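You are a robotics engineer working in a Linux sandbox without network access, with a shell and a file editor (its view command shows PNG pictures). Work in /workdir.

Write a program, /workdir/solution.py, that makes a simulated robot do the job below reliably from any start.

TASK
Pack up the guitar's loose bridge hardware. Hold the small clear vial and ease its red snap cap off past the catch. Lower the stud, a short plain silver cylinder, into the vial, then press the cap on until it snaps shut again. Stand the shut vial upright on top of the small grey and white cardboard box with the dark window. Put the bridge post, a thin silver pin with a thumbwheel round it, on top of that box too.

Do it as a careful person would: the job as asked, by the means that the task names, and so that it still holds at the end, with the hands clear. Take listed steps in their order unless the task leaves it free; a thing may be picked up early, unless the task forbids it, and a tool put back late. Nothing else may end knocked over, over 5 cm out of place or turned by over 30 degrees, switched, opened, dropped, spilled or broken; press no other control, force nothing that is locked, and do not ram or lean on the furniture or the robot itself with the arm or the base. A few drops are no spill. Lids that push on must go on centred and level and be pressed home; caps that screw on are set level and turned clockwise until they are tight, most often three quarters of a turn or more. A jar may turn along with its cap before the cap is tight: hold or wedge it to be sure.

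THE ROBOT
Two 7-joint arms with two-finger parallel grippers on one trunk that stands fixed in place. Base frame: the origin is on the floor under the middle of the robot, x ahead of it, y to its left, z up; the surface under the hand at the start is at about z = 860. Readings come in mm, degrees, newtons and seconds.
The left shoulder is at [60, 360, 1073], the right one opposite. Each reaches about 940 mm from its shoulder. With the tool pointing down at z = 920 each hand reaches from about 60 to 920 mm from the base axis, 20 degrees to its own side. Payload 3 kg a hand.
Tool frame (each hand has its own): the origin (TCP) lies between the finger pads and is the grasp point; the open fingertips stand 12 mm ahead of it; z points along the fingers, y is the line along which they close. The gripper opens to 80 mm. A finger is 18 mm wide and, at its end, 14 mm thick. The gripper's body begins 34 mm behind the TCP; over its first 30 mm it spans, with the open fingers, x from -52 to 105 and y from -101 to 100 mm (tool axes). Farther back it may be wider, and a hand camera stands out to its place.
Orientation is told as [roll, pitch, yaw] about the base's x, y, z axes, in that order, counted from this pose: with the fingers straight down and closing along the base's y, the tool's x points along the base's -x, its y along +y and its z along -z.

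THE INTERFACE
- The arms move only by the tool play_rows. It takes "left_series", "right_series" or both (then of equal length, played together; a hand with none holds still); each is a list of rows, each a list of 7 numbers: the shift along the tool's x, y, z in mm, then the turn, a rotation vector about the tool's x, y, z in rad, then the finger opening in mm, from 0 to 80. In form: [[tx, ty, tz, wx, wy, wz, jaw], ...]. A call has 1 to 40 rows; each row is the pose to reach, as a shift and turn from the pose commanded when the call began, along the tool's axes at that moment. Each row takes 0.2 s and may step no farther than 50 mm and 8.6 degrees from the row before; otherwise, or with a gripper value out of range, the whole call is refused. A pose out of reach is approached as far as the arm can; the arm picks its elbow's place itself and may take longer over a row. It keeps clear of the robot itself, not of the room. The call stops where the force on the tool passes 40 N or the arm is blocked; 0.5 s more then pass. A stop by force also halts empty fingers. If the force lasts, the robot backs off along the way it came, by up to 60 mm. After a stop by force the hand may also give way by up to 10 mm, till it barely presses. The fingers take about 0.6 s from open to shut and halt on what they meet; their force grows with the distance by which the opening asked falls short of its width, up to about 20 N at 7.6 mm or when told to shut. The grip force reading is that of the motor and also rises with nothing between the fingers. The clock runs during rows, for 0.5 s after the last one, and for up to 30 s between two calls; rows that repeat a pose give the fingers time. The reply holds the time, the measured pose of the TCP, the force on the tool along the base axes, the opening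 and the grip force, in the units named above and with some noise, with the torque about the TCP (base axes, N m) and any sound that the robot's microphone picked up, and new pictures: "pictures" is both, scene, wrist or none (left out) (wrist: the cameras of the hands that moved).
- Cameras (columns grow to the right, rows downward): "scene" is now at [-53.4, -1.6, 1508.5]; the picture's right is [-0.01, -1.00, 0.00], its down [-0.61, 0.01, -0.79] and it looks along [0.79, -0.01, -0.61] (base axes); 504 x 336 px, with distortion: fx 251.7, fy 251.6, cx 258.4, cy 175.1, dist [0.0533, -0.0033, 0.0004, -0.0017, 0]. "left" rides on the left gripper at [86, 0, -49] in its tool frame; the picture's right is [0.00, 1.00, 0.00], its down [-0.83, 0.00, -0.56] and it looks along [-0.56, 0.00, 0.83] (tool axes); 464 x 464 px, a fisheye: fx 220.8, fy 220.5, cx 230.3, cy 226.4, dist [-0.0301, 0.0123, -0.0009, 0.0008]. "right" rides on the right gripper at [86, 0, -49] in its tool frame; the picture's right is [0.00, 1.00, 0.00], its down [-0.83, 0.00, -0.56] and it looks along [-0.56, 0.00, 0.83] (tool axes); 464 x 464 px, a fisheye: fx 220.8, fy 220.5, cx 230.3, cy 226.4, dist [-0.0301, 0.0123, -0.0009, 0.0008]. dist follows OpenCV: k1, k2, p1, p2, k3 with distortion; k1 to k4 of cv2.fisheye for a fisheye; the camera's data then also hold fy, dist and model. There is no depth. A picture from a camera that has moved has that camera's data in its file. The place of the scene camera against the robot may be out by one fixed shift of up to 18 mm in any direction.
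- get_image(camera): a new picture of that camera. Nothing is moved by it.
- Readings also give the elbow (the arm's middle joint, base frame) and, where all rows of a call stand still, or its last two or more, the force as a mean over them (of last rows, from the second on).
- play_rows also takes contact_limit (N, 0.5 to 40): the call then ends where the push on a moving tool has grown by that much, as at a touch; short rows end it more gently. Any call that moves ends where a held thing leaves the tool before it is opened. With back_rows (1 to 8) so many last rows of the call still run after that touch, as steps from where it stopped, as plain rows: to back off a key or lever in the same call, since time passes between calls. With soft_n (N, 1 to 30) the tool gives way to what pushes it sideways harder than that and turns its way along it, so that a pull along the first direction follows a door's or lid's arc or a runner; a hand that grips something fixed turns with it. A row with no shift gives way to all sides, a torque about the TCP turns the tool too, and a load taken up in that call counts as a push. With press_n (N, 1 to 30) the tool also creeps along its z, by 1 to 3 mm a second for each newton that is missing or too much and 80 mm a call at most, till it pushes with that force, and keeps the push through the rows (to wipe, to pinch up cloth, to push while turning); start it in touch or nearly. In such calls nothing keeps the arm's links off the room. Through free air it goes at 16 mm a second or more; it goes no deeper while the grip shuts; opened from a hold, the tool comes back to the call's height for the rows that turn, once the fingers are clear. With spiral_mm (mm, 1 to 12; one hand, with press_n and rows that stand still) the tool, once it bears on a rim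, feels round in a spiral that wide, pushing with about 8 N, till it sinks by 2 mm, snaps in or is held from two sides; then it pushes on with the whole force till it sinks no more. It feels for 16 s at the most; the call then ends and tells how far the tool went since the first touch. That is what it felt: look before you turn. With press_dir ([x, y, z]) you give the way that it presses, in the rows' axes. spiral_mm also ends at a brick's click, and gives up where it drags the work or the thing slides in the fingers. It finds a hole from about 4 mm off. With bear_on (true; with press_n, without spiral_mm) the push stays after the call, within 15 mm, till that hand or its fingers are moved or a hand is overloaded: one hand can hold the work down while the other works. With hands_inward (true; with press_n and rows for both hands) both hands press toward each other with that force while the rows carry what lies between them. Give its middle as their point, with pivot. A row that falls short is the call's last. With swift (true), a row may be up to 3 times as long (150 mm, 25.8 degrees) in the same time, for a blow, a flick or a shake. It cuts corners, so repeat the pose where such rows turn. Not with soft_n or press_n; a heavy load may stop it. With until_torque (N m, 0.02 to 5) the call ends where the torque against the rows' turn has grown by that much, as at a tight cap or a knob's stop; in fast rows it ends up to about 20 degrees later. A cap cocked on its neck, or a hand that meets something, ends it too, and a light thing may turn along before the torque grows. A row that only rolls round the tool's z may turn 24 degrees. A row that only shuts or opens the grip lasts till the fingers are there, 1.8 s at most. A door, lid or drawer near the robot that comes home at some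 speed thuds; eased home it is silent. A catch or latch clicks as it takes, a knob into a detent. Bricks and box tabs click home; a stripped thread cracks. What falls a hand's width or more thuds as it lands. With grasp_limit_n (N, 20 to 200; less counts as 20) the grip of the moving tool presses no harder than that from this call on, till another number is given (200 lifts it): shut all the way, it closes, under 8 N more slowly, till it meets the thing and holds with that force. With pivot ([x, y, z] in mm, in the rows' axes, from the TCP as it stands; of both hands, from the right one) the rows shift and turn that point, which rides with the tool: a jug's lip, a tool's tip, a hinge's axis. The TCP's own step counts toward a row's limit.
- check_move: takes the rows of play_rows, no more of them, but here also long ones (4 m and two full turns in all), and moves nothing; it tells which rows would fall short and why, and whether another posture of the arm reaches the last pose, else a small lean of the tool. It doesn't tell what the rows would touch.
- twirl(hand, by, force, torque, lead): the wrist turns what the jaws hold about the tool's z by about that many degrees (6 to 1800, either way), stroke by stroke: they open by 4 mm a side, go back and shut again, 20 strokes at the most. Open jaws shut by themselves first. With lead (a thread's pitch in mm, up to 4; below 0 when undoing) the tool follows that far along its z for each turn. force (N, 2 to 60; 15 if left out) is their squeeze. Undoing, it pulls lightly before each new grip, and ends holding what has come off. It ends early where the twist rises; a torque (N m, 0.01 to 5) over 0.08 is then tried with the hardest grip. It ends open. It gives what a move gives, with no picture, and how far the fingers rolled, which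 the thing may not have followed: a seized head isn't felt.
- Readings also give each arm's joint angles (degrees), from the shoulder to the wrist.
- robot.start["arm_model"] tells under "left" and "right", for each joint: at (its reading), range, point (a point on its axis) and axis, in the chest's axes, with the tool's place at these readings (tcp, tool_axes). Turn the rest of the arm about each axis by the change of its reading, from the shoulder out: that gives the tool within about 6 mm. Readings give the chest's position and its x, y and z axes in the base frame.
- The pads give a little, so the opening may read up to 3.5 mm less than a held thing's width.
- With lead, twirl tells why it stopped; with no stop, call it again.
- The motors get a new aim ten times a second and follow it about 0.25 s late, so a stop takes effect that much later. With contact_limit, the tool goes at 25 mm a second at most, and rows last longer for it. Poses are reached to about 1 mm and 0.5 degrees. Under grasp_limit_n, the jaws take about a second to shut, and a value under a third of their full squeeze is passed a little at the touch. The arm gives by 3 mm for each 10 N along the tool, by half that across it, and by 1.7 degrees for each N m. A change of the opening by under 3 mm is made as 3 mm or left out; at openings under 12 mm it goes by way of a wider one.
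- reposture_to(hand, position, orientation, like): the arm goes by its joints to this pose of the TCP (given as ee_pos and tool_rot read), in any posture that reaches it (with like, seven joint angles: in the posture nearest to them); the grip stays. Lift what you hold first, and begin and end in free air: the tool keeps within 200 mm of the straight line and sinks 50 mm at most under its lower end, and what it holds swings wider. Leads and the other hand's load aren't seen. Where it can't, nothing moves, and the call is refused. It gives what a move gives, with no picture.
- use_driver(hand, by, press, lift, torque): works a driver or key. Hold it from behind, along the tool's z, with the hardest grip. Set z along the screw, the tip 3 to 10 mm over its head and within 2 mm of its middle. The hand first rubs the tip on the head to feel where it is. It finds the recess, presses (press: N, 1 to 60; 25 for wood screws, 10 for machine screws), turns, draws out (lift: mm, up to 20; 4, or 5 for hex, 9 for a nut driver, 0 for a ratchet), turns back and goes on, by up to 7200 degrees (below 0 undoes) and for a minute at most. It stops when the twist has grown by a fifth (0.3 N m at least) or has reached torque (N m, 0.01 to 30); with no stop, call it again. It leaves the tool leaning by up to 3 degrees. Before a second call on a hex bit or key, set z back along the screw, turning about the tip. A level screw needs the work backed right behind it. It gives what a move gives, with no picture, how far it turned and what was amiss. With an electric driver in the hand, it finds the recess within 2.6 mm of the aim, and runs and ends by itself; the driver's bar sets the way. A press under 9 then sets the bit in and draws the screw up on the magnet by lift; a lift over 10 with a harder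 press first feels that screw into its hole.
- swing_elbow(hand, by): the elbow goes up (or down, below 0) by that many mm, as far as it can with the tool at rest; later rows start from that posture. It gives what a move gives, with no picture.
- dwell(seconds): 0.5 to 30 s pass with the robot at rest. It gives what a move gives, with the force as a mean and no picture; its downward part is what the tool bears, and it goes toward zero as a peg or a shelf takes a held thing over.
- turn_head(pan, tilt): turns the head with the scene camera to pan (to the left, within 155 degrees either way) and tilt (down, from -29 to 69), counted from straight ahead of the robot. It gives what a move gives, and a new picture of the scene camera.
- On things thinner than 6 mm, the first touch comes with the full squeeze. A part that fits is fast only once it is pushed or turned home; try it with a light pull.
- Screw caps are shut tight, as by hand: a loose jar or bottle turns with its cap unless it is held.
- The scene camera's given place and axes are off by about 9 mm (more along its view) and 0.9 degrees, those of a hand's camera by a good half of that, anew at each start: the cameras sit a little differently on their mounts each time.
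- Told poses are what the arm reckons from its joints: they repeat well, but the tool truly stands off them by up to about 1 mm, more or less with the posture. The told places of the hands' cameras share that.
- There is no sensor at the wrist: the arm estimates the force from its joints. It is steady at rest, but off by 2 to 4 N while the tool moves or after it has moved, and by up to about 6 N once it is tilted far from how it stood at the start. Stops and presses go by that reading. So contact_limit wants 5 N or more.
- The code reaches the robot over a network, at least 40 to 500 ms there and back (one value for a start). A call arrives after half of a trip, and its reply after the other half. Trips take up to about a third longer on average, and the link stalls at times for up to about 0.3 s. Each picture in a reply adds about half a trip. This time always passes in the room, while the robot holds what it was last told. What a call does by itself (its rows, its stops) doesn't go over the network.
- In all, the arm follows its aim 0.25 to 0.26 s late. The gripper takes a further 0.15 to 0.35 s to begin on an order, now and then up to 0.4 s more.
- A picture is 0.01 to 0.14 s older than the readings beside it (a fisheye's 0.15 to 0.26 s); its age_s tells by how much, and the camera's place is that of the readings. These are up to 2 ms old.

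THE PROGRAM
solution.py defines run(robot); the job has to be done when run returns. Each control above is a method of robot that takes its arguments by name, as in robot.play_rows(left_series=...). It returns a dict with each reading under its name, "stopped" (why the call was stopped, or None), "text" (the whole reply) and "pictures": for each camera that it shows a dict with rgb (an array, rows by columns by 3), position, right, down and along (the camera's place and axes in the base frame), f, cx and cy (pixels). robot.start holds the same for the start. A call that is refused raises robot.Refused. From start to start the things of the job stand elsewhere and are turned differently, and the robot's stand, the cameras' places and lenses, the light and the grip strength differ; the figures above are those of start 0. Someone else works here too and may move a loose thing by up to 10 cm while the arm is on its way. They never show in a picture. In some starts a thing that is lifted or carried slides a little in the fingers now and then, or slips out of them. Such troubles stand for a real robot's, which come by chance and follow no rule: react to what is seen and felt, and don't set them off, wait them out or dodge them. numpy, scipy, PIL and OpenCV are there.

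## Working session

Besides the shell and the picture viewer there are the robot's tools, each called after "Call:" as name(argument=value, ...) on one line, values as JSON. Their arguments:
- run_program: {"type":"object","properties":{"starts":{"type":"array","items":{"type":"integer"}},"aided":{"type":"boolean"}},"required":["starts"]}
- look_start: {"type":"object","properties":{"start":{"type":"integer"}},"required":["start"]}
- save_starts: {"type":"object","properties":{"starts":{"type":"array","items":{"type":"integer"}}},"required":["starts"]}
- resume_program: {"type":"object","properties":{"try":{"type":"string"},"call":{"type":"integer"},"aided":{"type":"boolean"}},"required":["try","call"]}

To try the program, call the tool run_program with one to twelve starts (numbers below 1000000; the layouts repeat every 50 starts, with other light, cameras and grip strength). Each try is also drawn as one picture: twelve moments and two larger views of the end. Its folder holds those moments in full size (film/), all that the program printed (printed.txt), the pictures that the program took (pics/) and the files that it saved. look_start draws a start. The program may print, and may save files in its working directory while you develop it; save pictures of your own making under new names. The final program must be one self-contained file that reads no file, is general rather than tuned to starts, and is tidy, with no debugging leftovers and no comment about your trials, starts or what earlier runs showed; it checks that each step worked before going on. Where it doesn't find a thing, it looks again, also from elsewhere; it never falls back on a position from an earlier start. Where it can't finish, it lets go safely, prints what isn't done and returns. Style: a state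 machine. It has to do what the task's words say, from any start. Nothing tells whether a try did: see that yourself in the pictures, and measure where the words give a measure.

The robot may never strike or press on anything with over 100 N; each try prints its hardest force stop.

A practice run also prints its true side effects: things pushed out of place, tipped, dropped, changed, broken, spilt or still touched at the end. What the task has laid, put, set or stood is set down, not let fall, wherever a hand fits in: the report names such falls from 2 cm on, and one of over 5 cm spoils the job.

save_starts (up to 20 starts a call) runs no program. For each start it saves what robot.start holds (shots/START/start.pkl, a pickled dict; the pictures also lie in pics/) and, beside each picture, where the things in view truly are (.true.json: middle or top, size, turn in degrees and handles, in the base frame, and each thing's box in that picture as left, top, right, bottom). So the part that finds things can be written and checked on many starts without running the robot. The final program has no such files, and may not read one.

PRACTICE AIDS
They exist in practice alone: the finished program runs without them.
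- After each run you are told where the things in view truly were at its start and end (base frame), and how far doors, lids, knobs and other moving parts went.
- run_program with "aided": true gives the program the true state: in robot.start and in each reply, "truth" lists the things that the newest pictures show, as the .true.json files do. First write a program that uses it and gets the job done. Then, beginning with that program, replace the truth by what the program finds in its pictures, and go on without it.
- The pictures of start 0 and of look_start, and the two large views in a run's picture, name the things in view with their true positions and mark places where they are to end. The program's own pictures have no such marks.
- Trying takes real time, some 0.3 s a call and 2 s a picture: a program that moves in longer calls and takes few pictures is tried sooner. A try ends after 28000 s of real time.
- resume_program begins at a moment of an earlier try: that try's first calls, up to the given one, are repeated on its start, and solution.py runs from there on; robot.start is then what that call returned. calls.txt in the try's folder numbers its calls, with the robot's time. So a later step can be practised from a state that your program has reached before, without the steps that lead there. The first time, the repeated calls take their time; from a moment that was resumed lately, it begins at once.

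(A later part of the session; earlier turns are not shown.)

```bash
cd /workdir/dev; cat sol.py | sed -n 861,1320p; cat build.py; cat sm.py
```

```text
        right = self.right
        sighting = self.sighting = self.find(kind, home, half)
        rest, place = sighting.rest, sighting.place
        if not sighting.sure or self.hand_for(place) is self.left or right.lean(place) > 14:
            return self.bring_round
        if rest.name != "upright" and kind is not POST:
            askew = rest is not UPTURNED and (sighting.yaw - TIP_YAW + 15) % (360 if kind is VIAL else 180) > 30
            return self.bring_round if askew or apart(place, SHARED) > 80 else self.tip_up
        if self.pick(right, sighting, self.grasps(right, sighting)).shift and kind is not POST:
            self.carrier, self.turn = right, 0.0
            return self.set_aside
        return then

    def grasps(self, hand, sighting):
        """Ways to take a thing: first those with room for the fingers, across it and unlike the ones that failed."""
        kind, place, lies = sighting.kind, sighting.place, sighting.rest.name == "lying"
        outward, tilt = hand.bearing(place) - 188 * hand.side, hand.lean(place)
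        wanted = outward if tilt or kind is STUD else sighting.yaw + 180 if lies else hand.yaw
        grasps, costs = [], []
        for yaw in hand.yaws(place, sighting.yaw if lies else wanted, 15):
            across, along = abs(heading(yaw - sighting.yaw if lies else 0)[:2])
            off = abs(yaw - wanted) if tilt else abs((yaw - wanted + 180) % 360 - 180)
            for shift, play in ((0, 19), (0, 10), (4, 10), (-4, 10)):
                grasps.append(Grasp(yaw, tilt, shift, across * kind.width + along * kind.length + play))
                costs.append(0.15 * along + across * along + 0.2 * (play < 19) + 0.01 * abs(shift)
                             + off / 2000 + (tilt > 0) * (off / 60) ** 4)
        costs = costs + crowding(sighting, grasps)
        for _ in range(5):
            likeness = [sum(alike(grasp, other) for other in self.failed) for grasp in grasps]
            yield grasps[np.argmin(costs + np.array(likeness))]

    def pick(self, hand, sighting, grasps):
        """Tries grasps till the fingers get down round the thing, grips it and returns the grasp."""
        for grasp in grasps:
            self.failed.append(grasp)
            if self.straddle(hand, sighting, grasp):
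                if not hand.grip(sighting.kind, sighting.rest.grip):
                    self.decoys += [sighting.place] * sighting.sure
                    break
                self.failed, self.decoys, self.setbacks = [], [], 0
                self.lost.discard(sighting.kind.name)
                return grasp
        raise Setback(f"the fingers didn't get round the {sighting.kind.name}")

    def straddle(self, hand, sighting, grasp):
        """Looks once more from just above the thing and feels its way down; tells whether it got low enough."""
        kind, rest = sighting.kind, sighting.rest
        grip = sighting.place[2] - rest.height + rest.grip
        from_above = sighting.sure and rest.name == "lying" and not grasp.tilt
        over = at_height(sighting.place, grip + 35) + (70 if from_above else 0) * heading(grasp.yaw)
        hand.travel(over, grasp.yaw, grasp.tilt, grasp.opening)
        if not from_above and hand.sink_to(over[2]):
            return False
        if sighting.sure:
            closer = identify(hand.look(), kind, sighting.place, 8, [rest])
            if closer.score < 0.8 * kind.least:
                self.failed.pop()
                self.decoys.append(sighting.place)
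                raise Setback(f"the {kind.name} is no longer where it was")
            if from_above or not sighting.view or apart(closer.place, sighting.place) < 3.5:
                sighting = closer       # a slanting look is misled by a thing that stands on a thin sheet
        hand.settle(at_height(middle_of(sighting) + grasp.shift * heading(grasp.yaw), hand.tcp[2]))
        if (sighting.sure and grasp.tilt < 20) or rest.grip > 30:
            return (hand.lower_onto(grip, 4, 0) or grip) < grip + 5
        touch = hand.lower_onto(grip, 10, min(3 + 2 * len(self.failed), 9))
        if touch is None:
            hand.lift(2, 2)
        return (touch or grip) < grip + (5 if sighting.sure else 25)

    def set_down(self, hand, place, yaw, tilt):
        """Stands what the hand holds on the surface at that place and lets go."""
        kind, height = hand.holds, place[2] + hand.hang
        hand.travel(at_height(place, height + 25), yaw, tilt)
        if hand.lower_onto(height, 12, hand.hang - 7) is None:
            raise Setback(f"nothing bears the {kind.name}")
        hand.release()
        self.places[kind.name] = place
        hand.lift(max(hand.hang, 30))

    @property
    def cap_top(self):
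        return self.left.tcp + self.cap_offset

    def go_over_vice(self, height, aim=0.0):
        """Brings the right hand, from its own side, to that height over the top of the vial."""
        left, right = self.left, self.right
        if apart(right.tcp, self.cap_top) > 30:
            right.travel(VICE + self.cap_offset + ENTRY + height * UP, VICE_YAW, right.tilt if right.holds else 0)
            if apart(left.tcp, VICE) > 30:
                left.move(VICE, -90, -90)
            if right.holds is STUD:
                self.empty_vial = left.look()
            right.move(self.cap_top + height * UP)
        right.settle(self.cap_top + [0, aim, height])

    def leave_vice(self):
        right = self.right
        if self.cap_offset is not None and apart(right.tcp, self.cap_top) < 100:
            height = max(self.cap_top[2] + 20, right.tcp[2])
            right.move(at_height(right.tcp, height))
            right.move(at_height(self.cap_top + ENTRY, height))

    def grip_cap_in_vice(self):
        """Sees how high the cap stands and grips it with the fingertips clear of the vial's shoulder."""
        right = self.right
        if right.holds:
            right.release(20)
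        self.go_over_vice(15)
        top = cap_top_under(right.look(), self.cap_top)
        if top is None:
            self.opened = True
            self.lose(CAP, VICE)
            raise Setback("the cap isn't on the vial")
        self.cap_offset[2] = min(top - self.left.tcp[2], self.cap_offset[2] + 1)
        right.set_jaw(40)
        right.settle(at_height(self.cap_top, top - CAP_HEIGHT + FINGER))
        if not right.grip(CAP, FINGER):
            raise Setback("the fingers didn't get round the cap")
        self.lost.discard(CAP.name)

    def leave_vial_to_right(self, kind):
        self.right.holds, self.right.hang, self.cap_offset = kind, kind.rests[0].grip, None
        self.left.release(25)
        self.withdraw_left()

    def withdraw_left(self):
        self.left.move(self.left.tcp + [0, 130, 0])
        self.left.move(self.left.tcp + [0, 80, 70], 0, 0)

    def aim_for(self, kind):
        return self.AIMS[self.misses[kind.name] % len(self.AIMS)]

    def missed_vial(self, kind):
        """Backs off; once every aim has been tried, the thing is to be put down and taken afresh."""
        self.right.lift(15)
        self.misses[kind.name] += 1
        if not self.aim_for(kind):
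            self.carrier, self.turn = self.right, 0.0
        return Setback(f"the {kind.name} missed the vial")

    def check_shut(self):
        if not self.opened and self.link.has_heard("pop"):
            raise Setback("the cap has popped off")

    def check_vial(self, view):
        top = self.places[VIAL.name] + VIAL_HEIGHT * UP
        if identify(view, VIAL, top - 6 * UP, 10, VIAL.rests[:1], top[2]).score < VIAL.least:
            self.vial_set = False
            self.lose(VIAL, top)
            raise Setback("the vial doesn't stand on the box")

    # -- the states

    def prepare(self):
        self.left.calibrate(np.array([520, 300, BENCH + 220]))
        self.make_way_for(self.right, SHARED)
        self.right.calibrate(np.array([520, -100, BENCH + 220]))
        self.find_box(220, 190)
        self.baseline = self.right.sweep()
        return self.take_vial

    def take_vial(self):
        then = self.stand_vial if self.packed and not self.opened else self.hand_over
        return self.take(OPEN_VIAL if self.opened else VIAL, SHARED, 260, then)

    def hand_over(self):
        left, right = self.left, self.right
        below = right.hang - 14
        self.check_shut()
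        right.travel(at_height(VICE, BENCH), VICE_YAW)
        left.move(VICE + [0, 230, 50], -90, -90, 50)
        right.move(VICE + below * UP)
        left.move(VICE + [0, 60, 0])
        left.settle(right.tcp - below * UP)
        if not left.grip(right.holds, 14):
            raise Setback("the left fingers didn't get round the vial")
        self.cap_offset = at_height(right.tcp - left.tcp, VIAL_HEIGHT - 14)
        self.places.pop(right.holds.name)
        right.release(20)
        return self.resume()

    def open_vial(self):
        self.grip_cap_in_vice()
        self.opened = True
        self.right.lift(16, 1.5)
        if self.right.push < -8:
            self.opened = False
            raise Setback("the cap didn't come off")
        return self.resume()

    def park(self):
        """Puts the cap on the bench to free the right hand; so too the stud if the vial has fallen."""
        self.leave_vice()
        spot = free_spot(self.right.look(), SHARED - [0, 60, 0], VICE[1] + ENTRY[1])
        self.set_down(self.right, spot, VICE_YAW, 0)
        return self.resume()

    def take_stud(self):
        self.leave_vice()
        return self.take(STUD, self.box[0], 200, self.insert_stud)

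    def insert_stud(self):
        right = self.right
        self.go_over_vice(22, self.aim_for(STUD))
        seated = self.cap_top[2] - CAP_HEIGHT + FINGER - 3
        touch = right.lower_onto(seated, 12, 1)
        if touch is not None and touch > seated + 3:
            raise self.missed_vial(STUD)
        self.packed, self.places[STUD.name] = None, VICE
        right.release(9)
        return self.check_stud

    def check_stud(self):
        self.leave_vice()
        self.packed = stud_shows(self.empty_vial, self.left.look(), self.cap_top)
        if not self.packed:
            self.lose(STUD, self.places.get(STUD.name, VICE))
            raise Setback("the stud isn't in the vial")
        self.places.pop(STUD.name, None)
        self.lost.discard(STUD.name)
        return self.take_cap

    def take_cap(self):
        self.leave_vice()
        known = self.places[CAP.name]
        if CAP.name in self.lost or self.setbacks or apart(self.left.tcp, VICE) > 30:
            return self.take(CAP, SHARED, 260, self.shut_vial)
        parked = Sighting(CAP, CAP.rests[0], at_height(known, BENCH + 6), 0, 1, None, True)
        self.pick(self.right, parked, [Grasp(VICE_YAW, 0, 0, 44)])
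        return self.shut_vial

    def shut_vial(self):
        right = self.right
        self.go_over_vice(14, self.aim_for(CAP))
        self.link.sounds.clear()
        free = right.push
        for step in [6] + [2] * 13:
            right.lift(-step, 1)
            if self.link.has_heard("snap") or right.push - free > 24:
                break
        right.lift(max(right.push - free, 0) * 0.45, 2)
        if not self.link.has_heard("snap"):
            raise self.missed_vial(CAP)
        self.opened = False
        self.places.pop(CAP.name, None)
        self.link.sounds.clear()
        return self.take_back

    def take_back(self):
        if not self.right.holds or self.right.tcp[2] > self.cap_top[2] + 6:
            self.grip_cap_in_vice()
        self.check_shut()
        self.leave_vial_to_right(VIAL)
        return self.stand_vial

    def stand_vial(self):
        right = self.right
        self.check_shut()
        self.find_box(150, right.yaws(self.box[0], self.box[1] + 90, 180, 0)[0])
        self.check_shut()
        middle, way = self.box
        self.set_down(right, middle + 38 * heading(way), right.yaws(middle, way + 90, 180, 0)[0], 0)
        self.vial_set = True
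        self.check_vial(right.look_down_on(middle, 170))
        return self.resume()

    def take_post(self):
        return self.take(POST, np.array([490, 290, BENCH]), 260, self.put_post)

    def put_post(self):
        right = self.right
        middle, way = self.box
        right.travel(at_height(middle - 40 * heading(way), BENCH + 150), way, right.tilt)
        before = right.look()
        self.spot_box(before, middle, 120)
        place = self.box[0] - 35 * heading(self.box[1])
        self.set_down(right, place, way, right.tilt)
        right.travel(before.tcp, way, right.tilt, 60)
        after = right.look()
        self.post_set = change(before, after, level_grid(place + 6 * UP, 20, 0.75), 0.75).mean() > 0.05
        self.check_vial(after)
        if not self.post_set:
            self.lose(POST, place)
            raise Setback("the post isn't on the box")
        return None

    def bring_round(self):
        """Takes up a thing that is out of the right hand's way, or lies badly, to bring it to the shared spot."""
        hand = self.hand_for(self.sighting.place)
        self.make_way_for(hand, SHARED)
        self.pick(hand, self.sighting, self.grasps(hand, self.sighting))
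        self.carrier, self.turn = hand, hand.yaw - self.sighting.yaw
        return self.set_aside

    def set_aside(self):
        """Puts that thing down, turned so that it can be tipped up if it lies."""
        hand = self.carrier
        self.leave_vice()
        self.make_way_for(hand, SHARED)
        periods = (15,) if hand.holds is POST else (360, 180) if hand.holds is VIAL else (180,)
        yaw = next(yaw for period in periods for yaw in hand.yaws(SHARED, TIP_YAW + self.turn, period))
        hand.travel(SHARED + 60 * heading(yaw), yaw, hand.tilt)
        self.set_down(hand, free_spot(hand.look(), SHARED, SHARED[1] + 60), yaw, hand.tilt)
        self.carrier = None
        return self.resume()

    def tip_up(self):
        """Gives a thing a quarter turn round the line along which the fingers close."""
        right, sighting = self.right, self.sighting
        kind = sighting.kind
        yaw = TIP_YAW if sighting.rest is UPTURNED else right.yaws(SHARED, sighting.yaw, 180, TIP_YAW)[0]
        self.pick(right, sighting, [Grasp(yaw, TIP_FROM, 0, kind.width + 19)])
        self.carrier, self.turn = right, 0.0
        right.hang = 30 if kind.length > 30 else 21
        place = at_height(right.tcp, BENCH)
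        right.lift(35)
        right.move(tilt=TIP_TO)
        if right.lower_onto(BENCH + right.hang, 12, 10) is None:
            raise Setback(f"nothing bears the {kind.name}")
        right.release()
        right.lift(35)
        self.places[kind.name], self.carrier = place, None
        return self.resume()

    def recover(self):
        """Notes what has come off or slipped, and draws the hands back from the bench."""
        if not self.opened and self.link.has_heard("pop"):
            self.note_pop()
        for hand in (self.right, self.left):
            if hand.slipped:
                self.note_slip(hand)
            if not hand.holds and hand.jaw == 0:
                hand.release(20)
            if hand.tcp[2] < HOVER - 5:
                hand.lift(HOVER - hand.tcp[2])
        if self.cap_offset is None and self.left.tilt < -45:
            self.withdraw_left()
        return self.resume()

    # -- setbacks

    def note_pop(self):
        """The cap has come off unasked: it is in the right hand or has fallen, and the vial is in the vice or has."""
        right = self.right
        self.opened, self.vial_set = True, False
        self.places.pop(VIAL.name, None)
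        self.lost.discard(VIAL.name)
        if right.holds:
            right.holds, right.hang = CAP, FINGER
        else:
            self.lose(CAP, right.tcp)
        if self.cap_offset is None:
            self.lose_open_vial(right.tcp)

    def note_slip(self, hand):
        """What slips right over the vial may have landed in it or on it."""
        kind, hand.holds, self.carrier = hand.holds, None, None
        if hand is self.left and self.cap_offset is not None:
            kind, self.cap_offset = OPEN_VIAL if self.opened else VIAL, None
        elif self.cap_offset is not None and apart(hand.tcp, self.cap_top) < 25:
            if kind is CAP:
                self.opened = False
                self.link.sounds.clear()
            else:
                self.packed = None
        if kind is OPEN_VIAL:
            self.lose_open_vial(hand.tcp)
        else:
            self.lose(kind, hand.tcp)

    def lose_open_vial(self, near):
        self.lose(OPEN_VIAL, near)
        if self.packed:
            self.packed, self.places[STUD.name] = None, near
            self.lost.add(STUD.name)

    def resume(self):
        """The state that follows from what is done and what is held."""
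        holds = self.right.holds
        if not self.baseline:
            return self.prepare
        if self.carrier:
            return self.set_aside
        if self.vial_set:
            return None if self.post_set else self.put_post if holds else self.take_post
        if self.cap_offset is None:
            if holds is CAP or holds is STUD:
                return self.park
            if not holds:
                return self.take_vial
            return self.stand_vial if self.packed and not self.opened else self.hand_over
        if not self.opened:
            return self.take_back if self.packed else self.open_vial
        if holds is CAP and not self.packed:
            return self.park
        if self.packed is None:
            return self.check_stud
        if self.packed:
            return self.shut_vial if holds else self.take_cap
        return self.insert_stud if holds else self.take_stud

    def empty_hands(self):
        for hand in (self.right, self.left):
            if hand.holds and (hand is self.right or self.cap_offset is None):
                self.carrier = hand
                self.set_aside()
        if self.cap_offset is not None:
            kind = OPEN_VIAL if self.opened else VIAL
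            self.go_over_vice(20)
            self.right.set_jaw(45)
            self.right.settle(self.cap_top + (kind.rests[0].grip - VIAL_HEIGHT) * UP)
            if not self.right.grip(kind, 0):
                raise Setback(f"the fingers didn't get round the {kind.name}")
            self.leave_vial_to_right(kind)
            self.empty_hands()

    def give_up(self):
        """Puts down what the hands hold, and tells what is left to do."""
        for _ in range(4):
            try:
                self.recover()
                self.empty_hands()
                break
            except Setback as setback:
                print(f"give_up: {setback}")
        steps = {"open the vial": self.opened or self.packed,
                 "put the stud in": self.packed,
                 "shut the vial": self.packed and not self.opened,
                 "stand the vial on the box": self.vial_set,
                 "put the post on the box": self.post_set}
        print("Not done:", ", ".join(step for step, done in steps.items() if not done))


def run(robot):
    Job(robot).run()
import sys,re
s=open('/workdir/dev/sol.py').read()
if len(sys.argv)>1 and sys.argv[1]=='final': open('/workdir/solution.py','w').write(s); sys.exit()
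st=s[s.index('    # -- the states'):s.index('    # -- setbacks')]
names='\n'.join(f'def {n}(self)' for n in re.findall(r'def (\w+)\(self\)',st))
extra=open(sys.argv[1]).read() if len(sys.argv)>1 else ''
open('/workdir/solution.py','w').write(s+f'\n_SRC_STATES={names!r}\n'+open('/workdir/dev/shim.py').read()+extra)
# summary of a run's logs: sm.py NNN
import sys,re,glob,numpy as np
for d in sorted(glob.glob(f'/workdir/runs/{sys.argv[1]}_start*'),key=lambda d:int(d.split('start')[1])):
    try: L=open(d+'/log.txt').read()
    except Exception: print(d,'no log'); continue
    sb=re.findall(r'SETBACK (.*)',L); ss=re.findall(r'stud_shows \w+ ([\d.]+)',L)
    F=[np.linalg.norm([float(x) for x in m.split()]) for m in re.findall(r' F \[(.*?)\]',L)]
    box=re.findall(r'locate_box (None)',L); ct=re.findall(r'cap_top_under (\S+)',L)
    print(d.split('/')[-1],'t',re.findall(r' t(\d+) ',L)[-1],'stud',ss,'Fmax',round(max(F)),'boxNone',len(box),'post',re.findall(r'post_change (\S+)',L),'|',[s[:40] for s in sb][:6], 'TRACEBACK' if 'Traceback' in L else '')
```

```bash
cd /workdir/dev; python3 build.py; python3 -c "import ast;ast.parse(open('/workdir/solution.py').read())"; cp sol.py sol_v7.py; python3 -m pyflakes sol.py 2>&1 | head
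```

```text
python3.13: No module named pyflakes
```

Call:
run_program(starts=[1273,1324,1375,1426,1477,1528,1579,1600,1651,1702,1753,1804], aided=true)

```text
start 1273: the program ran to its end; ended at 448 s after 262 calls; force stops 0; side effects: none; picture: runs/030_start1273/film.png
truly, at the start (base frame, mm): fret wire vial middle [500.0, 150.0, 878.0], turned -90.0 degrees; tailpiece stud middle [797.0, -160.0, 868.0], turned -90.0 degrees; bridge box middle [748.0, -212.0, 876.0], turned -68.0 degrees; bridge post middle [483.0, 433.0, 867.0], turned -69.0 degrees; red vial cap middle [500.0, 150.0, 902.0], turned -90.0 degrees; body routing template middle [471.0, -188.0, 868.0], turned -90.0 degrees; unfinished guitar body middle [548.0, -290.0, 899.0], turned -95.0 degrees; box flap middle [723.0, -153.0, 877.0], turned to -0.0 degrees (shut 0.0, open 150.0); cavity cover template middle [645.0, 0.0, 862.0], turned -90.0 degrees; vernier caliper middle [662.0, 8.0, 866.0], turned -106.0 degrees; caliper slider middle [684.0, 61.0, 867.0], slid to -0.0 (shut 0.0, open 110.0); test box level knob middle [752.0, -28.0, 903.0], turned to 0.0 degrees (shut 0.0, open 270.0); pickup test box middle [739.0, -53.0, 880.0], turned -122.0 degrees; green pencil middle [609.0, -417.0, 925.0], turned 121.0 degrees; drill chuck key middle [732.0, -300.0, 869.0], turned -180.0 degrees; small yellow screwdriver middle [743.0, -316.0, 866.0], turned 43.0 degrees
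truly, at the end (base frame, mm): fret wire vial middle [761.0, -247.0, 911.0], turned 95.0 degrees; tailpiece stud middle [760.0, -247.0, 904.0], turned 83.0 degrees; bridge box middle [748.0, -212.0, 876.0], turned -68.0 degrees; bridge post middle [732.0, -173.0, 900.0], turned 112.0 degrees; red vial cap middle [761.0, -247.0, 935.0], turned 90.0 degrees; box flap middle [723.0, -153.0, 877.0], turned to -0.0 degrees (shut 0.0, open 150.0); test box toggle switch middle [703.0, -80.0, 908.0], turned to 32.0 degrees (shut 32.0, open -32.0); pickup test box middle [739.0, -53.0, 880.0], turned -122.0 degrees; test box level knob middle [752.0, -28.0, 903.0], turned to 0.0 degrees (shut 0.0, open 270.0); drill chuck key middle [732.0, -300.0, 869.0], turned -180.0 degrees; small yellow screwdriver middle [743.0, -316.0, 866.0], turned 43.0 degrees; amber screwdriver middle [764.0, -320.0, 868.0], turned 53.0 degrees; long steel ruler middle [922.0, -264.0, 886.0], turned -107.0 degrees; vernier caliper middle [662.0, 8.0, 866.0], turned -106.0 degrees; cavity cover template middle [645.0, 0.0, 862.0], turned -90.0 degrees; black centre punch middle [757.0, -373.0, 865.0], turned -123.0 degrees
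truly, parts that move: box flap turns from 0 (shut) to 150 (open) degrees: -0 at the start, -0 to -0 on the way, -0 at the end; caliper slider slides from 0 (shut) to 110 (open) mm: -0 at the start, -0 to -0 on the way, -0 at the end; test box level knob turns from 0 (shut) to 270 (open) degrees: 0 at the start, 0 to 0 on the way, 0 at the end; test box toggle switch turns from 32 (shut) to -32 (open) degrees: 32 at the start, 32 to 32 on the way, 32 at the end; middle bench drawer slides from 0 (shut) to 340 (open) mm: 0 at the start, 0 to 0 on the way, 0 at the end; notebook cover turns from 0 (shut) to 175 (open) degrees: -0 at the start, -0 to -0 on the way, -0 at the end; right bench drawer slides from 0 (shut) to 340 (open) mm: 62 at the start, 62 to 62 on the way, 62 at the end
insert_stud: the stud slipped out of the right hand
bring_round: the fingers didn't get round the post
put_post: the post slipped out of the right hand
The job is done.

start 1324: the program ran to its end; ended at 307 s after 191 calls; force stops 0; side effects: none; picture: runs/030_start1324/film.png
truly, at the start (base frame, mm): fret wire vial middle [500.0, 150.0, 878.0], turned -90.0 degrees; tailpiece stud middle [797.0, -160.0, 868.0], turned -90.0 degrees; bridge box middle [748.0, -212.0, 876.0], turned -68.0 degrees; bridge post middle [537.0, 232.0, 867.0], turned -75.0 degrees; unfinished guitar body middle [548.0, -290.0, 899.0], turned -95.0 degrees; body routing template middle [470.0, -188.0, 868.0], turned -90.0 degrees; green pencil middle [609.0, -417.0, 925.0], turned 121.0 degrees; red vial cap middle [500.0, 150.0, 902.0], turned -90.0 degrees; drill chuck key middle [732.0, -301.0, 869.0], turned -180.0 degrees; box flap middle [723.0, -153.0, 877.0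], turned to -0.0 degrees (shut 0.0, open 150.0); small yellow screwdriver middle [743.0, -317.0, 866.0], turned 43.0 degrees; amber screwdriver middle [764.0, -321.0, 868.0], turned 53.0 degrees; black centre punch middle [756.0, -374.0, 865.0], turned -123.0 degrees; pickup test box middle [739.0, -53.0, 880.0], turned -122.0 degrees; cavity cover template middle [645.0, 0.0, 862.0], turned -90.0 degrees; test box level knob middle [752.0, -28.0, 903.0], turned to 0.0 degrees (shut 0.0, open 270.0)
truly, at the end (base frame, mm): fret wire vial middle [761.0, -248.0, 911.0], turned 92.0 degrees; tailpiece stud middle [761.0, -249.0, 904.0], turned 90.0 degrees; bridge box middle [748.0, -212.0, 876.0], turned -68.0 degrees; bridge post middle [733.0, -171.0, 900.0], turned 112.0 degrees; red vial cap middle [761.0, -248.0, 935.0], turned 94.0 degrees; box flap middle [723.0, -153.0, 877.0], turned to -0.0 degrees (shut 0.0, open 150.0); test box toggle switch middle [703.0, -80.0, 908.0], turned to 32.0 degrees (shut 32.0, open -32.0); pickup test box middle [739.0, -53.0, 880.0], turned -122.0 degrees; test box level knob middle [752.0, -28.0, 903.0], turned to 0.0 degrees (shut 0.0, open 270.0); drill chuck key middle [732.0, -301.0, 869.0], turned -180.0 degrees; small yellow screwdriver middle [743.0, -317.0, 866.0], turned 43.0 degrees; amber screwdriver middle [764.0, -321.0, 868.0], turned 53.0 degrees; long steel ruler middle [922.0, -264.0, 886.0], turned -107.0 degrees; vernier caliper middle [662.0, 8.0, 866.0], turned -106.0 degrees; cavity cover template middle [645.0, 0.0, 862.0], turned -90.0 degrees; black centre punch middle [756.0, -374.0, 865.0], turned -123.0 degrees
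truly, parts that move: box flap turns from 0 (shut) to 150 (open) degrees: -0 at the start, -0 to -0 on the way, -0 at the end; test box level knob turns from 0 (shut) to 270 (open) degrees: 0 at the start, 0 to 0 on the way, 0 at the end; caliper slider slides from 0 (shut) to 110 (open) mm: -0 at the start, -0 to -0 on the way, -0 at the end; middle bench drawer slides from 0 (shut) to 340 (open) mm: 0 at the start, 0 to 0 on the way, 0 at the end; test box toggle switch turns from 32 (shut) to -32 (open) degrees: 32 at the start, 32 to 32 on the way, 32 at the end; notebook cover turns from 0 (shut) to 175 (open) degrees: -0 at the start, -0 to -0 on the way, -0 at the end
insert_stud: the stud missed the vial
The job is done.

start 1375: the program ran to its end; ended at 307 s after 183 calls; force stops 0; side effects: none; picture: runs/030_start1375/film.png
truly, at the start (base frame, mm): fret wire vial middle [500.0, 100.0, 878.0], turned -90.0 degrees; tailpiece stud middle [797.0, -210.0, 868.0], turned -90.0 degrees; bridge box middle [748.0, -262.0, 876.0], turned -68.0 degrees; bridge post middle [450.0, 386.0, 867.0], turned -156.0 degrees; unfinished guitar body middle [548.0, -340.0, 899.0], turned -95.0 degrees; body routing template middle [470.0, -238.0, 868.0], turned -90.0 degrees; green pencil middle [609.0, -467.0, 925.0], turned 121.0 degrees; box flap middle [723.0, -203.0, 877.0], turned to -0.0 degrees (shut 0.0, open 150.0); red vial cap middle [500.0, 100.0, 902.0], turned -90.0 degrees; drill chuck key middle [732.0, -351.0, 869.0], turned -180.0 degrees; small yellow screwdriver middle [743.0, -367.0, 866.0], turned 43.0 degrees; test box level knob middle [752.0, -78.0, 903.0], turned to 0.0 degrees (shut 0.0, open 270.0); pickup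 test box middle [739.0, -103.0, 880.0], turned -122.0 degrees; amber screwdriver middle [764.0, -371.0, 868.0], turned 53.0 degrees; cavity cover template middle [645.0, -50.0, 862.0], turned -90.0 degrees; vernier caliper middle [662.0, -42.0, 866.0], turned -106.0 degrees
truly, at the end (base frame, mm): fret wire vial middle [760.0, -297.0, 911.0], turned 89.0 degrees; tailpiece stud middle [759.0, -298.0, 904.0], turned 92.0 degrees; bridge box middle [748.0, -262.0, 876.0], turned -68.0 degrees; bridge post middle [733.0, -222.0, 900.0], turned 109.0 degrees; red vial cap middle [760.0, -297.0, 935.0], turned 89.0 degrees; box flap middle [723.0, -203.0, 877.0], turned to -0.0 degrees (shut 0.0, open 150.0); test box toggle switch middle [703.0, -130.0, 908.0], turned to 32.0 degrees (shut 32.0, open -32.0); pickup test box middle [739.0, -103.0, 880.0], turned -122.0 degrees; test box level knob middle [752.0, -78.0, 903.0], turned to 0.0 degrees (shut 0.0, open 270.0); drill chuck key middle [732.0, -351.0, 869.0], turned -180.0 degrees; small yellow screwdriver middle [743.0, -367.0, 866.0], turned 43.0 degrees; amber screwdriver middle [764.0, -371.0, 868.0], turned 53.0 degrees; long steel ruler middle [922.0, -314.0, 886.0], turned -107.0 degrees; vernier caliper middle [662.0, -42.0, 866.0], turned -106.0 degrees; cavity cover template middle [645.0, -50.0, 862.0], turned -90.0 degrees; black centre punch middle [756.0, -424.0, 865.0], turned -123.0 degrees
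truly, parts that move: box flap turns from 0 (shut) to 150 (open) degrees: -0 at the start, -0 to -0 on the way, -0 at the end; test box level knob turns from 0 (shut) to 270 (open) degrees: 0 at the start, 0 to 0 on the way, 0 at the end; middle bench drawer slides from 0 (shut) to 340 (open) mm: 0 at the start, 0 to 0 on the way, 0 at the end; test box toggle switch turns from 32 (shut) to -32 (open) degrees: 32 at the start, 32 to 32 on the way, 32 at the end; caliper slider slides from 0 (shut) to 110 (open) mm: -0 at the start, -0 to -0 on the way, -0 at the end; bench lamp switch turns from -28 (shut) to 28 (open) degrees: 28 at the start, 28 to 28 on the way, 28 at the end; ceiling spotlight switch turns from -28 (shut) to 28 (open) degrees: 28 at the start, 28 to 28 on the way, 28 at the end; notebook cover turns from 0 (shut) to 175 (open) degrees: -0 at the start, -0 to -0 on the way, -0 at the end
The job is done.

start 1426: the program ran to its end; ended at 284 s after 157 calls; force stops 0; side effects: none; picture: runs/030_start1426/film.png
truly, at the start (base frame, mm): fret wire vial middle [500.0, 50.0, 878.0], turned -90.0 degrees; tailpiece stud middle [797.0, -260.0, 868.0], turned -90.0 degrees; bridge box middle [748.0, -312.0, 876.0], turned -68.0 degrees; bridge post middle [516.0, 177.0, 867.0], turned 114.0 degrees; unfinished guitar body middle [548.0, -390.0, 899.0], turned -95.0 degrees; green pencil middle [609.0, -517.0, 925.0], turned 121.0 degrees; body routing template middle [471.0, -288.0, 868.0], turned -90.0 degrees; red vial cap middle [500.0, 50.0, 902.0], turned -90.0 degrees; drill chuck key middle [732.0, -400.0, 869.0], turned -180.0 degrees; small yellow screwdriver middle [743.0, -416.0, 866.0], turned 43.0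 degrees; box flap middle [723.0, -253.0, 877.0], turned to -0.0 degrees (shut 0.0, open 150.0); amber screwdriver middle [764.0, -420.0, 868.0], turned 53.0 degrees; black centre punch middle [757.0, -473.0, 865.0], turned -123.0 degrees; green set square middle [776.0, -611.0, 908.0], turned -134.0 degrees; pickup test box middle [739.0, -153.0, 880.0], turned -122.0 degrees; test box level knob middle [752.0, -128.0, 903.0], turned to 0.0 degrees (shut 0.0, open 270.0)
truly, at the end (base frame, mm): fret wire vial middle [760.0, -345.0, 911.0], turned 90.0 degrees; tailpiece stud middle [759.0, -346.0, 904.0], turned 97.0 degrees; bridge box middle [748.0, -312.0, 876.0], turned -68.0 degrees; bridge post middle [739.0, -285.0, 900.0], turned -66.0 degrees; red vial cap middle [760.0, -345.0, 935.0], turned 90.0 degrees; box flap middle [723.0, -253.0, 877.0], turned to -0.0 degrees (shut 0.0, open 150.0); test box toggle switch middle [703.0, -180.0, 908.0], turned to 32.0 degrees (shut 32.0, open -32.0); pickup test box middle [739.0, -153.0, 880.0], turned -122.0 degrees; test box level knob middle [752.0, -128.0, 903.0], turned to 0.0 degrees (shut 0.0, open 270.0); drill chuck key middle [732.0, -400.0, 869.0], turned -180.0 degrees; small yellow screwdriver middle [743.0, -416.0, 866.0], turned 43.0 degrees; amber screwdriver middle [764.0, -420.0, 868.0], turned 53.0 degrees; long steel ruler middle [922.0, -364.0, 886.0], turned -107.0 degrees; vernier caliper middle [662.0, -92.0, 866.0], turned -106.0 degrees; cavity cover template middle [645.0, -100.0, 862.0], turned -90.0 degrees; black centre punch middle [757.0, -473.0, 865.0], turned -123.0 degrees
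truly, parts that move: box flap turns from 0 (shut) to 150 (open) degrees: -0 at the start, -0 to -0 on the way, -0 at the end; test box level knob turns from 0 (shut) to 270 (open) degrees: 0 at the start, 0 to 0 on the way, 0 at the end; middle bench drawer slides from 0 (shut) to 340 (open) mm: 0 at the start, 0 to 0 on the way, 0 at the end; test box toggle switch turns from 32 (shut) to -32 (open) degrees: 32 at the start, 32 to 32 on the way, 32 at the end; caliper slider slides from 0 (shut) to 110 (open) mm: -0 at the start, -0 to -0 on the way, -0 at the end; ceiling spotlight switch turns from -28 (shut) to 28 (open) degrees: 28 at the start, 28 to 28 on the way, 28 at the end; bench lamp switch turns from -28 (shut) to 28 (open) degrees: 28 at the start, 28 to 28 on the way, 28 at the end; notebook cover turns from 0 (shut) to 175 (open) degrees: -0 at the start, -0 to -0 on the way, -0 at the end
The job is done.

start 1477: the program ran to its end; ended at 373 s after 185 calls; force stops 0; side effects: none; picture: runs/030_start1477/film.png
truly, at the start (base frame, mm): fret wire vial middle [500.0, 50.0, 878.0], turned -90.0 degrees; tailpiece stud middle [797.0, -260.0, 868.0], turned -90.0 degrees; bridge box middle [748.0, -312.0, 876.0], turned -68.0 degrees; bridge post middle [561.0, 307.0, 867.0], turned 126.0 degrees; unfinished guitar body middle [548.0, -390.0, 899.0], turned -95.0 degrees; body routing template middle [471.0, -288.0, 868.0], turned -90.0 degrees; red vial cap middle [500.0, 50.0, 902.0], turned -90.0 degrees; green pencil middle [609.0, -517.0, 925.0], turned 121.0 degrees; maple headstock veneer middle [695.0, 330.0, 861.0], turned -93.0 degrees; box flap middle [723.0, -253.0, 877.0], turned to -0.0 degrees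 (shut 0.0, open 150.0); black humbucker pickup middle [820.0, 170.0, 869.0], turned -69.0 degrees; test box level knob middle [752.0, -128.0, 903.0], turned to 0.0 degrees (shut 0.0, open 270.0); cavity cover template middle [645.0, -100.0, 862.0], turned -90.0 degrees; pickup test box middle [739.0, -153.0, 880.0], turned -122.0 degrees; drill chuck key middle [732.0, -400.0, 869.0], turned -180.0 degrees; vernier caliper middle [662.0, -92.0, 866.0], turned -106.0 degrees
truly, at the end (base frame, mm): fret wire vial middle [761.0, -347.0, 911.0], turned 90.0 degrees; tailpiece stud middle [760.0, -348.0, 904.0], turned 97.0 degrees; bridge box middle [748.0, -312.0, 876.0], turned -68.0 degrees; bridge post middle [733.0, -274.0, 900.0], turned 115.0 degrees; red vial cap middle [761.0, -347.0, 935.0], turned 90.0 degrees; box flap middle [723.0, -253.0, 877.0], turned to 0.0 degrees (shut 0.0, open 150.0); test box toggle switch middle [703.0, -180.0, 908.0], turned to 32.0 degrees (shut 32.0, open -32.0); pickup test box middle [739.0, -153.0, 880.0], turned -122.0 degrees; test box level knob middle [752.0, -128.0, 903.0], turned to 0.0 degrees (shut 0.0, open 270.0); drill chuck key middle [732.0, -400.0, 869.0], turned -180.0 degrees; small yellow screwdriver middle [743.0, -416.0, 866.0], turned 43.0 degrees; amber screwdriver middle [764.0, -420.0, 868.0], turned 53.0 degrees; long steel ruler middle [922.0, -364.0, 886.0], turned -107.0 degrees; vernier caliper middle [662.0, -92.0, 866.0], turned -106.0 degrees; cavity cover template middle [645.0, -100.0, 862.0], turned -90.0 degrees; black centre punch middle [757.0, -473.0, 865.0], turned -123.0 degrees
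truly, parts that move: box flap turns from 0 (shut) to 150 (open) degrees: -0 at the start, -0 to -0 on the way, 0 at the end; test box level knob turns from 0 (shut) to 270 (open) degrees: 0 at the start, 0 to 0 on the way, 0 at the end; middle bench drawer slides from 0 (shut) to 340 (open) mm: 0 at the start, 0 to 0 on the way, 0 at the end; caliper slider slides from 0 (shut) to 110 (open) mm: -0 at the start, -0 to -0 on the way, -0 at the end; test box toggle switch turns from 32 (shut) to -32 (open) degrees: 32 at the start, 32 to 32 on the way, 32 at the end; right bench drawer slides from 0 (shut) to 340 (open) mm: 62 at the start, 62 to 62 on the way, 62 at the end; notebook cover turns from 0 (shut) to 175 (open) degrees: -0 at the start, -0 to -0 on the way, -0 at the end
The job is done.

start 1528: the program ran to its end; ended at 353 s after 201 calls; force stops 0; side effects: none; picture: runs/030_start1528/film.png
truly, at the start (base frame, mm): fret wire vial middle [550.0, 100.0, 878.0], turned -90.0 degrees; tailpiece stud middle [847.0, -210.0, 868.0], turned -90.0 degrees; bridge box middle [798.0, -262.0, 876.0], turned -68.0 degrees; bridge post middle [588.0, 205.0, 867.0], turned 59.0 degrees; body routing template middle [520.0, -238.0, 868.0], turned -90.0 degrees; unfinished guitar body middle [598.0, -340.0, 899.0], turned -95.0 degrees; red vial cap middle [550.0, 100.0, 902.0], turned -90.0 degrees; maple headstock veneer middle [745.0, 380.0, 861.0], turned -93.0 degrees; box flap middle [773.0, -203.0, 877.0], turned to -0.0 degrees (shut 0.0, open 150.0); cavity cover template middle [695.0, -50.0, 862.0], turned -90.0 degrees; green pencil middle [659.0, -467.0, 925.0], turned 121.0 degrees; pickup test box middle [789.0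, -103.0, 880.0], turned -122.0 degrees; test box level knob middle [802.0, -78.0, 903.0], turned to 0.0 degrees (shut 0.0, open 270.0); vernier caliper middle [712.0, -43.0, 866.0], turned -106.0 degrees; drill chuck key middle [782.0, -351.0, 869.0], turned -180.0 degrees; black humbucker pickup middle [870.0, 220.0, 869.0], turned -69.0 degrees
truly, at the end (base frame, mm): fret wire vial middle [814.0, -298.0, 911.0], turned 60.0 degrees; tailpiece stud middle [814.0, -298.0, 904.0], turned 82.0 degrees; bridge box middle [798.0, -262.0, 876.0], turned -68.0 degrees; bridge post middle [782.0, -223.0, 900.0], turned 112.0 degrees; red vial cap middle [814.0, -298.0, 935.0], turned -60.0 degrees; box flap middle [773.0, -203.0, 877.0], turned to 0.0 degrees (shut 0.0, open 150.0); test box toggle switch middle [753.0, -130.0, 908.0], turned to 32.0 degrees (shut 32.0, open -32.0); pickup test box middle [789.0, -103.0, 880.0], turned -122.0 degrees; test box level knob middle [802.0, -78.0, 903.0], turned to 0.0 degrees (shut 0.0, open 270.0); drill chuck key middle [782.0, -351.0, 869.0], turned -180.0 degrees; small yellow screwdriver middle [793.0, -367.0, 866.0], turned 43.0 degrees; amber screwdriver middle [814.0, -371.0, 868.0], turned 53.0 degrees; long steel ruler middle [972.0, -314.0, 886.0], turned -107.0 degrees; vernier caliper middle [712.0, -43.0, 866.0], turned -106.0 degrees; cavity cover template middle [695.0, -50.0, 862.0], turned -90.0 degrees; black centre punch middle [806.0, -424.0, 865.0], turned -123.0 degrees
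truly, parts that move: box flap turns from 0 (shut) to 150 (open) degrees: -0 at the start, -0 to -0 on the way, 0 at the end; test box level knob turns from 0 (shut) to 270 (open) degrees: 0 at the start, 0 to 0 on the way, 0 at the end; caliper slider slides from 0 (shut) to 110 (open) mm: -0 at the start, -0 to -0 on the way, -0 at the end; test box toggle switch turns from 32 (shut) to -32 (open) degrees: 32 at the start, 32 to 32 on the way, 32 at the end; middle bench drawer slides from 0 (shut) to 340 (open) mm: 0 at the start, 0 to 0 on the way, 0 at the end; ceiling spotlight switch turns from -28 (shut) to 28 (open) degrees: 28 at the start, 28 to 28 on the way, 28 at the end; notebook cover turns from 0 (shut) to 175 (open) degrees: -0 at the start, -0 to -0 on the way, -0 at the end; right bench drawer slides from 0 (shut) to 340 (open) mm: 62 at the start, 62 to 62 on the way, 62 at the end
park: the cap slipped out of the right hand
The job is done.

start 1579: the program ran to its end; ended at 480 s after 284 calls; force stops 0; side effects: none; picture: runs/030_start1579/film.png
truly, at the start (base frame, mm): fret wire vial middle [450.0, 150.0, 878.0], turned -90.0 degrees; tailpiece stud middle [747.0, -160.0, 868.0], turned -90.0 degrees; bridge box middle [698.0, -212.0, 876.0], turned -68.0 degrees; bridge post middle [535.0, 372.0, 867.0], turned 42.0 degrees; red vial cap middle [450.0, 150.0, 902.0], turned -90.0 degrees; unfinished guitar body middle [498.0, -290.0, 899.0], turned -95.0 degrees; body routing template middle [421.0, -188.0, 868.0], turned -90.0 degrees; box flap middle [673.0, -153.0, 877.0], turned to -0.0 degrees (shut 0.0, open 150.0); cavity cover template middle [595.0, 0.0, 862.0], turned -90.0 degrees; test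 box level knob middle [702.0, -28.0, 903.0], turned to 0.0 degrees (shut 0.0, open 270.0); pickup test box middle [689.0, -53.0, 880.0], turned -122.0 degrees; green pencil middle [559.0, -417.0, 925.0], turned 121.0 degrees; vernier caliper middle [612.0, 8.0, 866.0], turned -106.0 degrees; maple headstock veneer middle [645.0, 430.0, 861.0], turned -93.0 degrees; drill chuck key middle [682.0, -300.0, 869.0], turned -180.0 degrees; caliper slider middle [634.0, 61.0, 867.0], slid to -0.0 (shut 0.0, open 110.0)
truly, at the end (base frame, mm): fret wire vial middle [711.0, -247.0, 911.0], turned 91.0 degrees; tailpiece stud middle [710.0, -248.0, 904.0], turned 87.0 degrees; bridge box middle [698.0, -212.0, 876.0], turned -68.0 degrees; bridge post middle [682.0, -173.0, 900.0], turned 110.0 degrees; red vial cap middle [711.0, -247.0, 935.0], turned 10.0 degrees; box flap middle [674.0, -153.0, 877.0], turned to -0.0 degrees (shut 0.0, open 150.0); test box toggle switch middle [653.0, -80.0, 908.0], turned to 32.0 degrees (shut 32.0, open -32.0); pickup test box middle [689.0, -53.0, 880.0], turned -122.0 degrees; test box level knob middle [702.0, -28.0, 903.0], turned to 0.0 degrees (shut 0.0, open 270.0); drill chuck key middle [682.0, -300.0, 869.0], turned -180.0 degrees; small yellow screwdriver middle [693.0, -316.0, 866.0], turned 43.0 degrees; amber screwdriver middle [714.0, -320.0, 868.0], turned 53.0 degrees; long steel ruler middle [872.0, -264.0, 886.0], turned -107.0 degrees; vernier caliper middle [607.0, 8.0, 866.0], turned -106.0 degrees; cavity cover template middle [589.0, 0.0, 862.0], turned -90.0 degrees; black centre punch middle [707.0, -373.0, 865.0], turned -123.0 degrees
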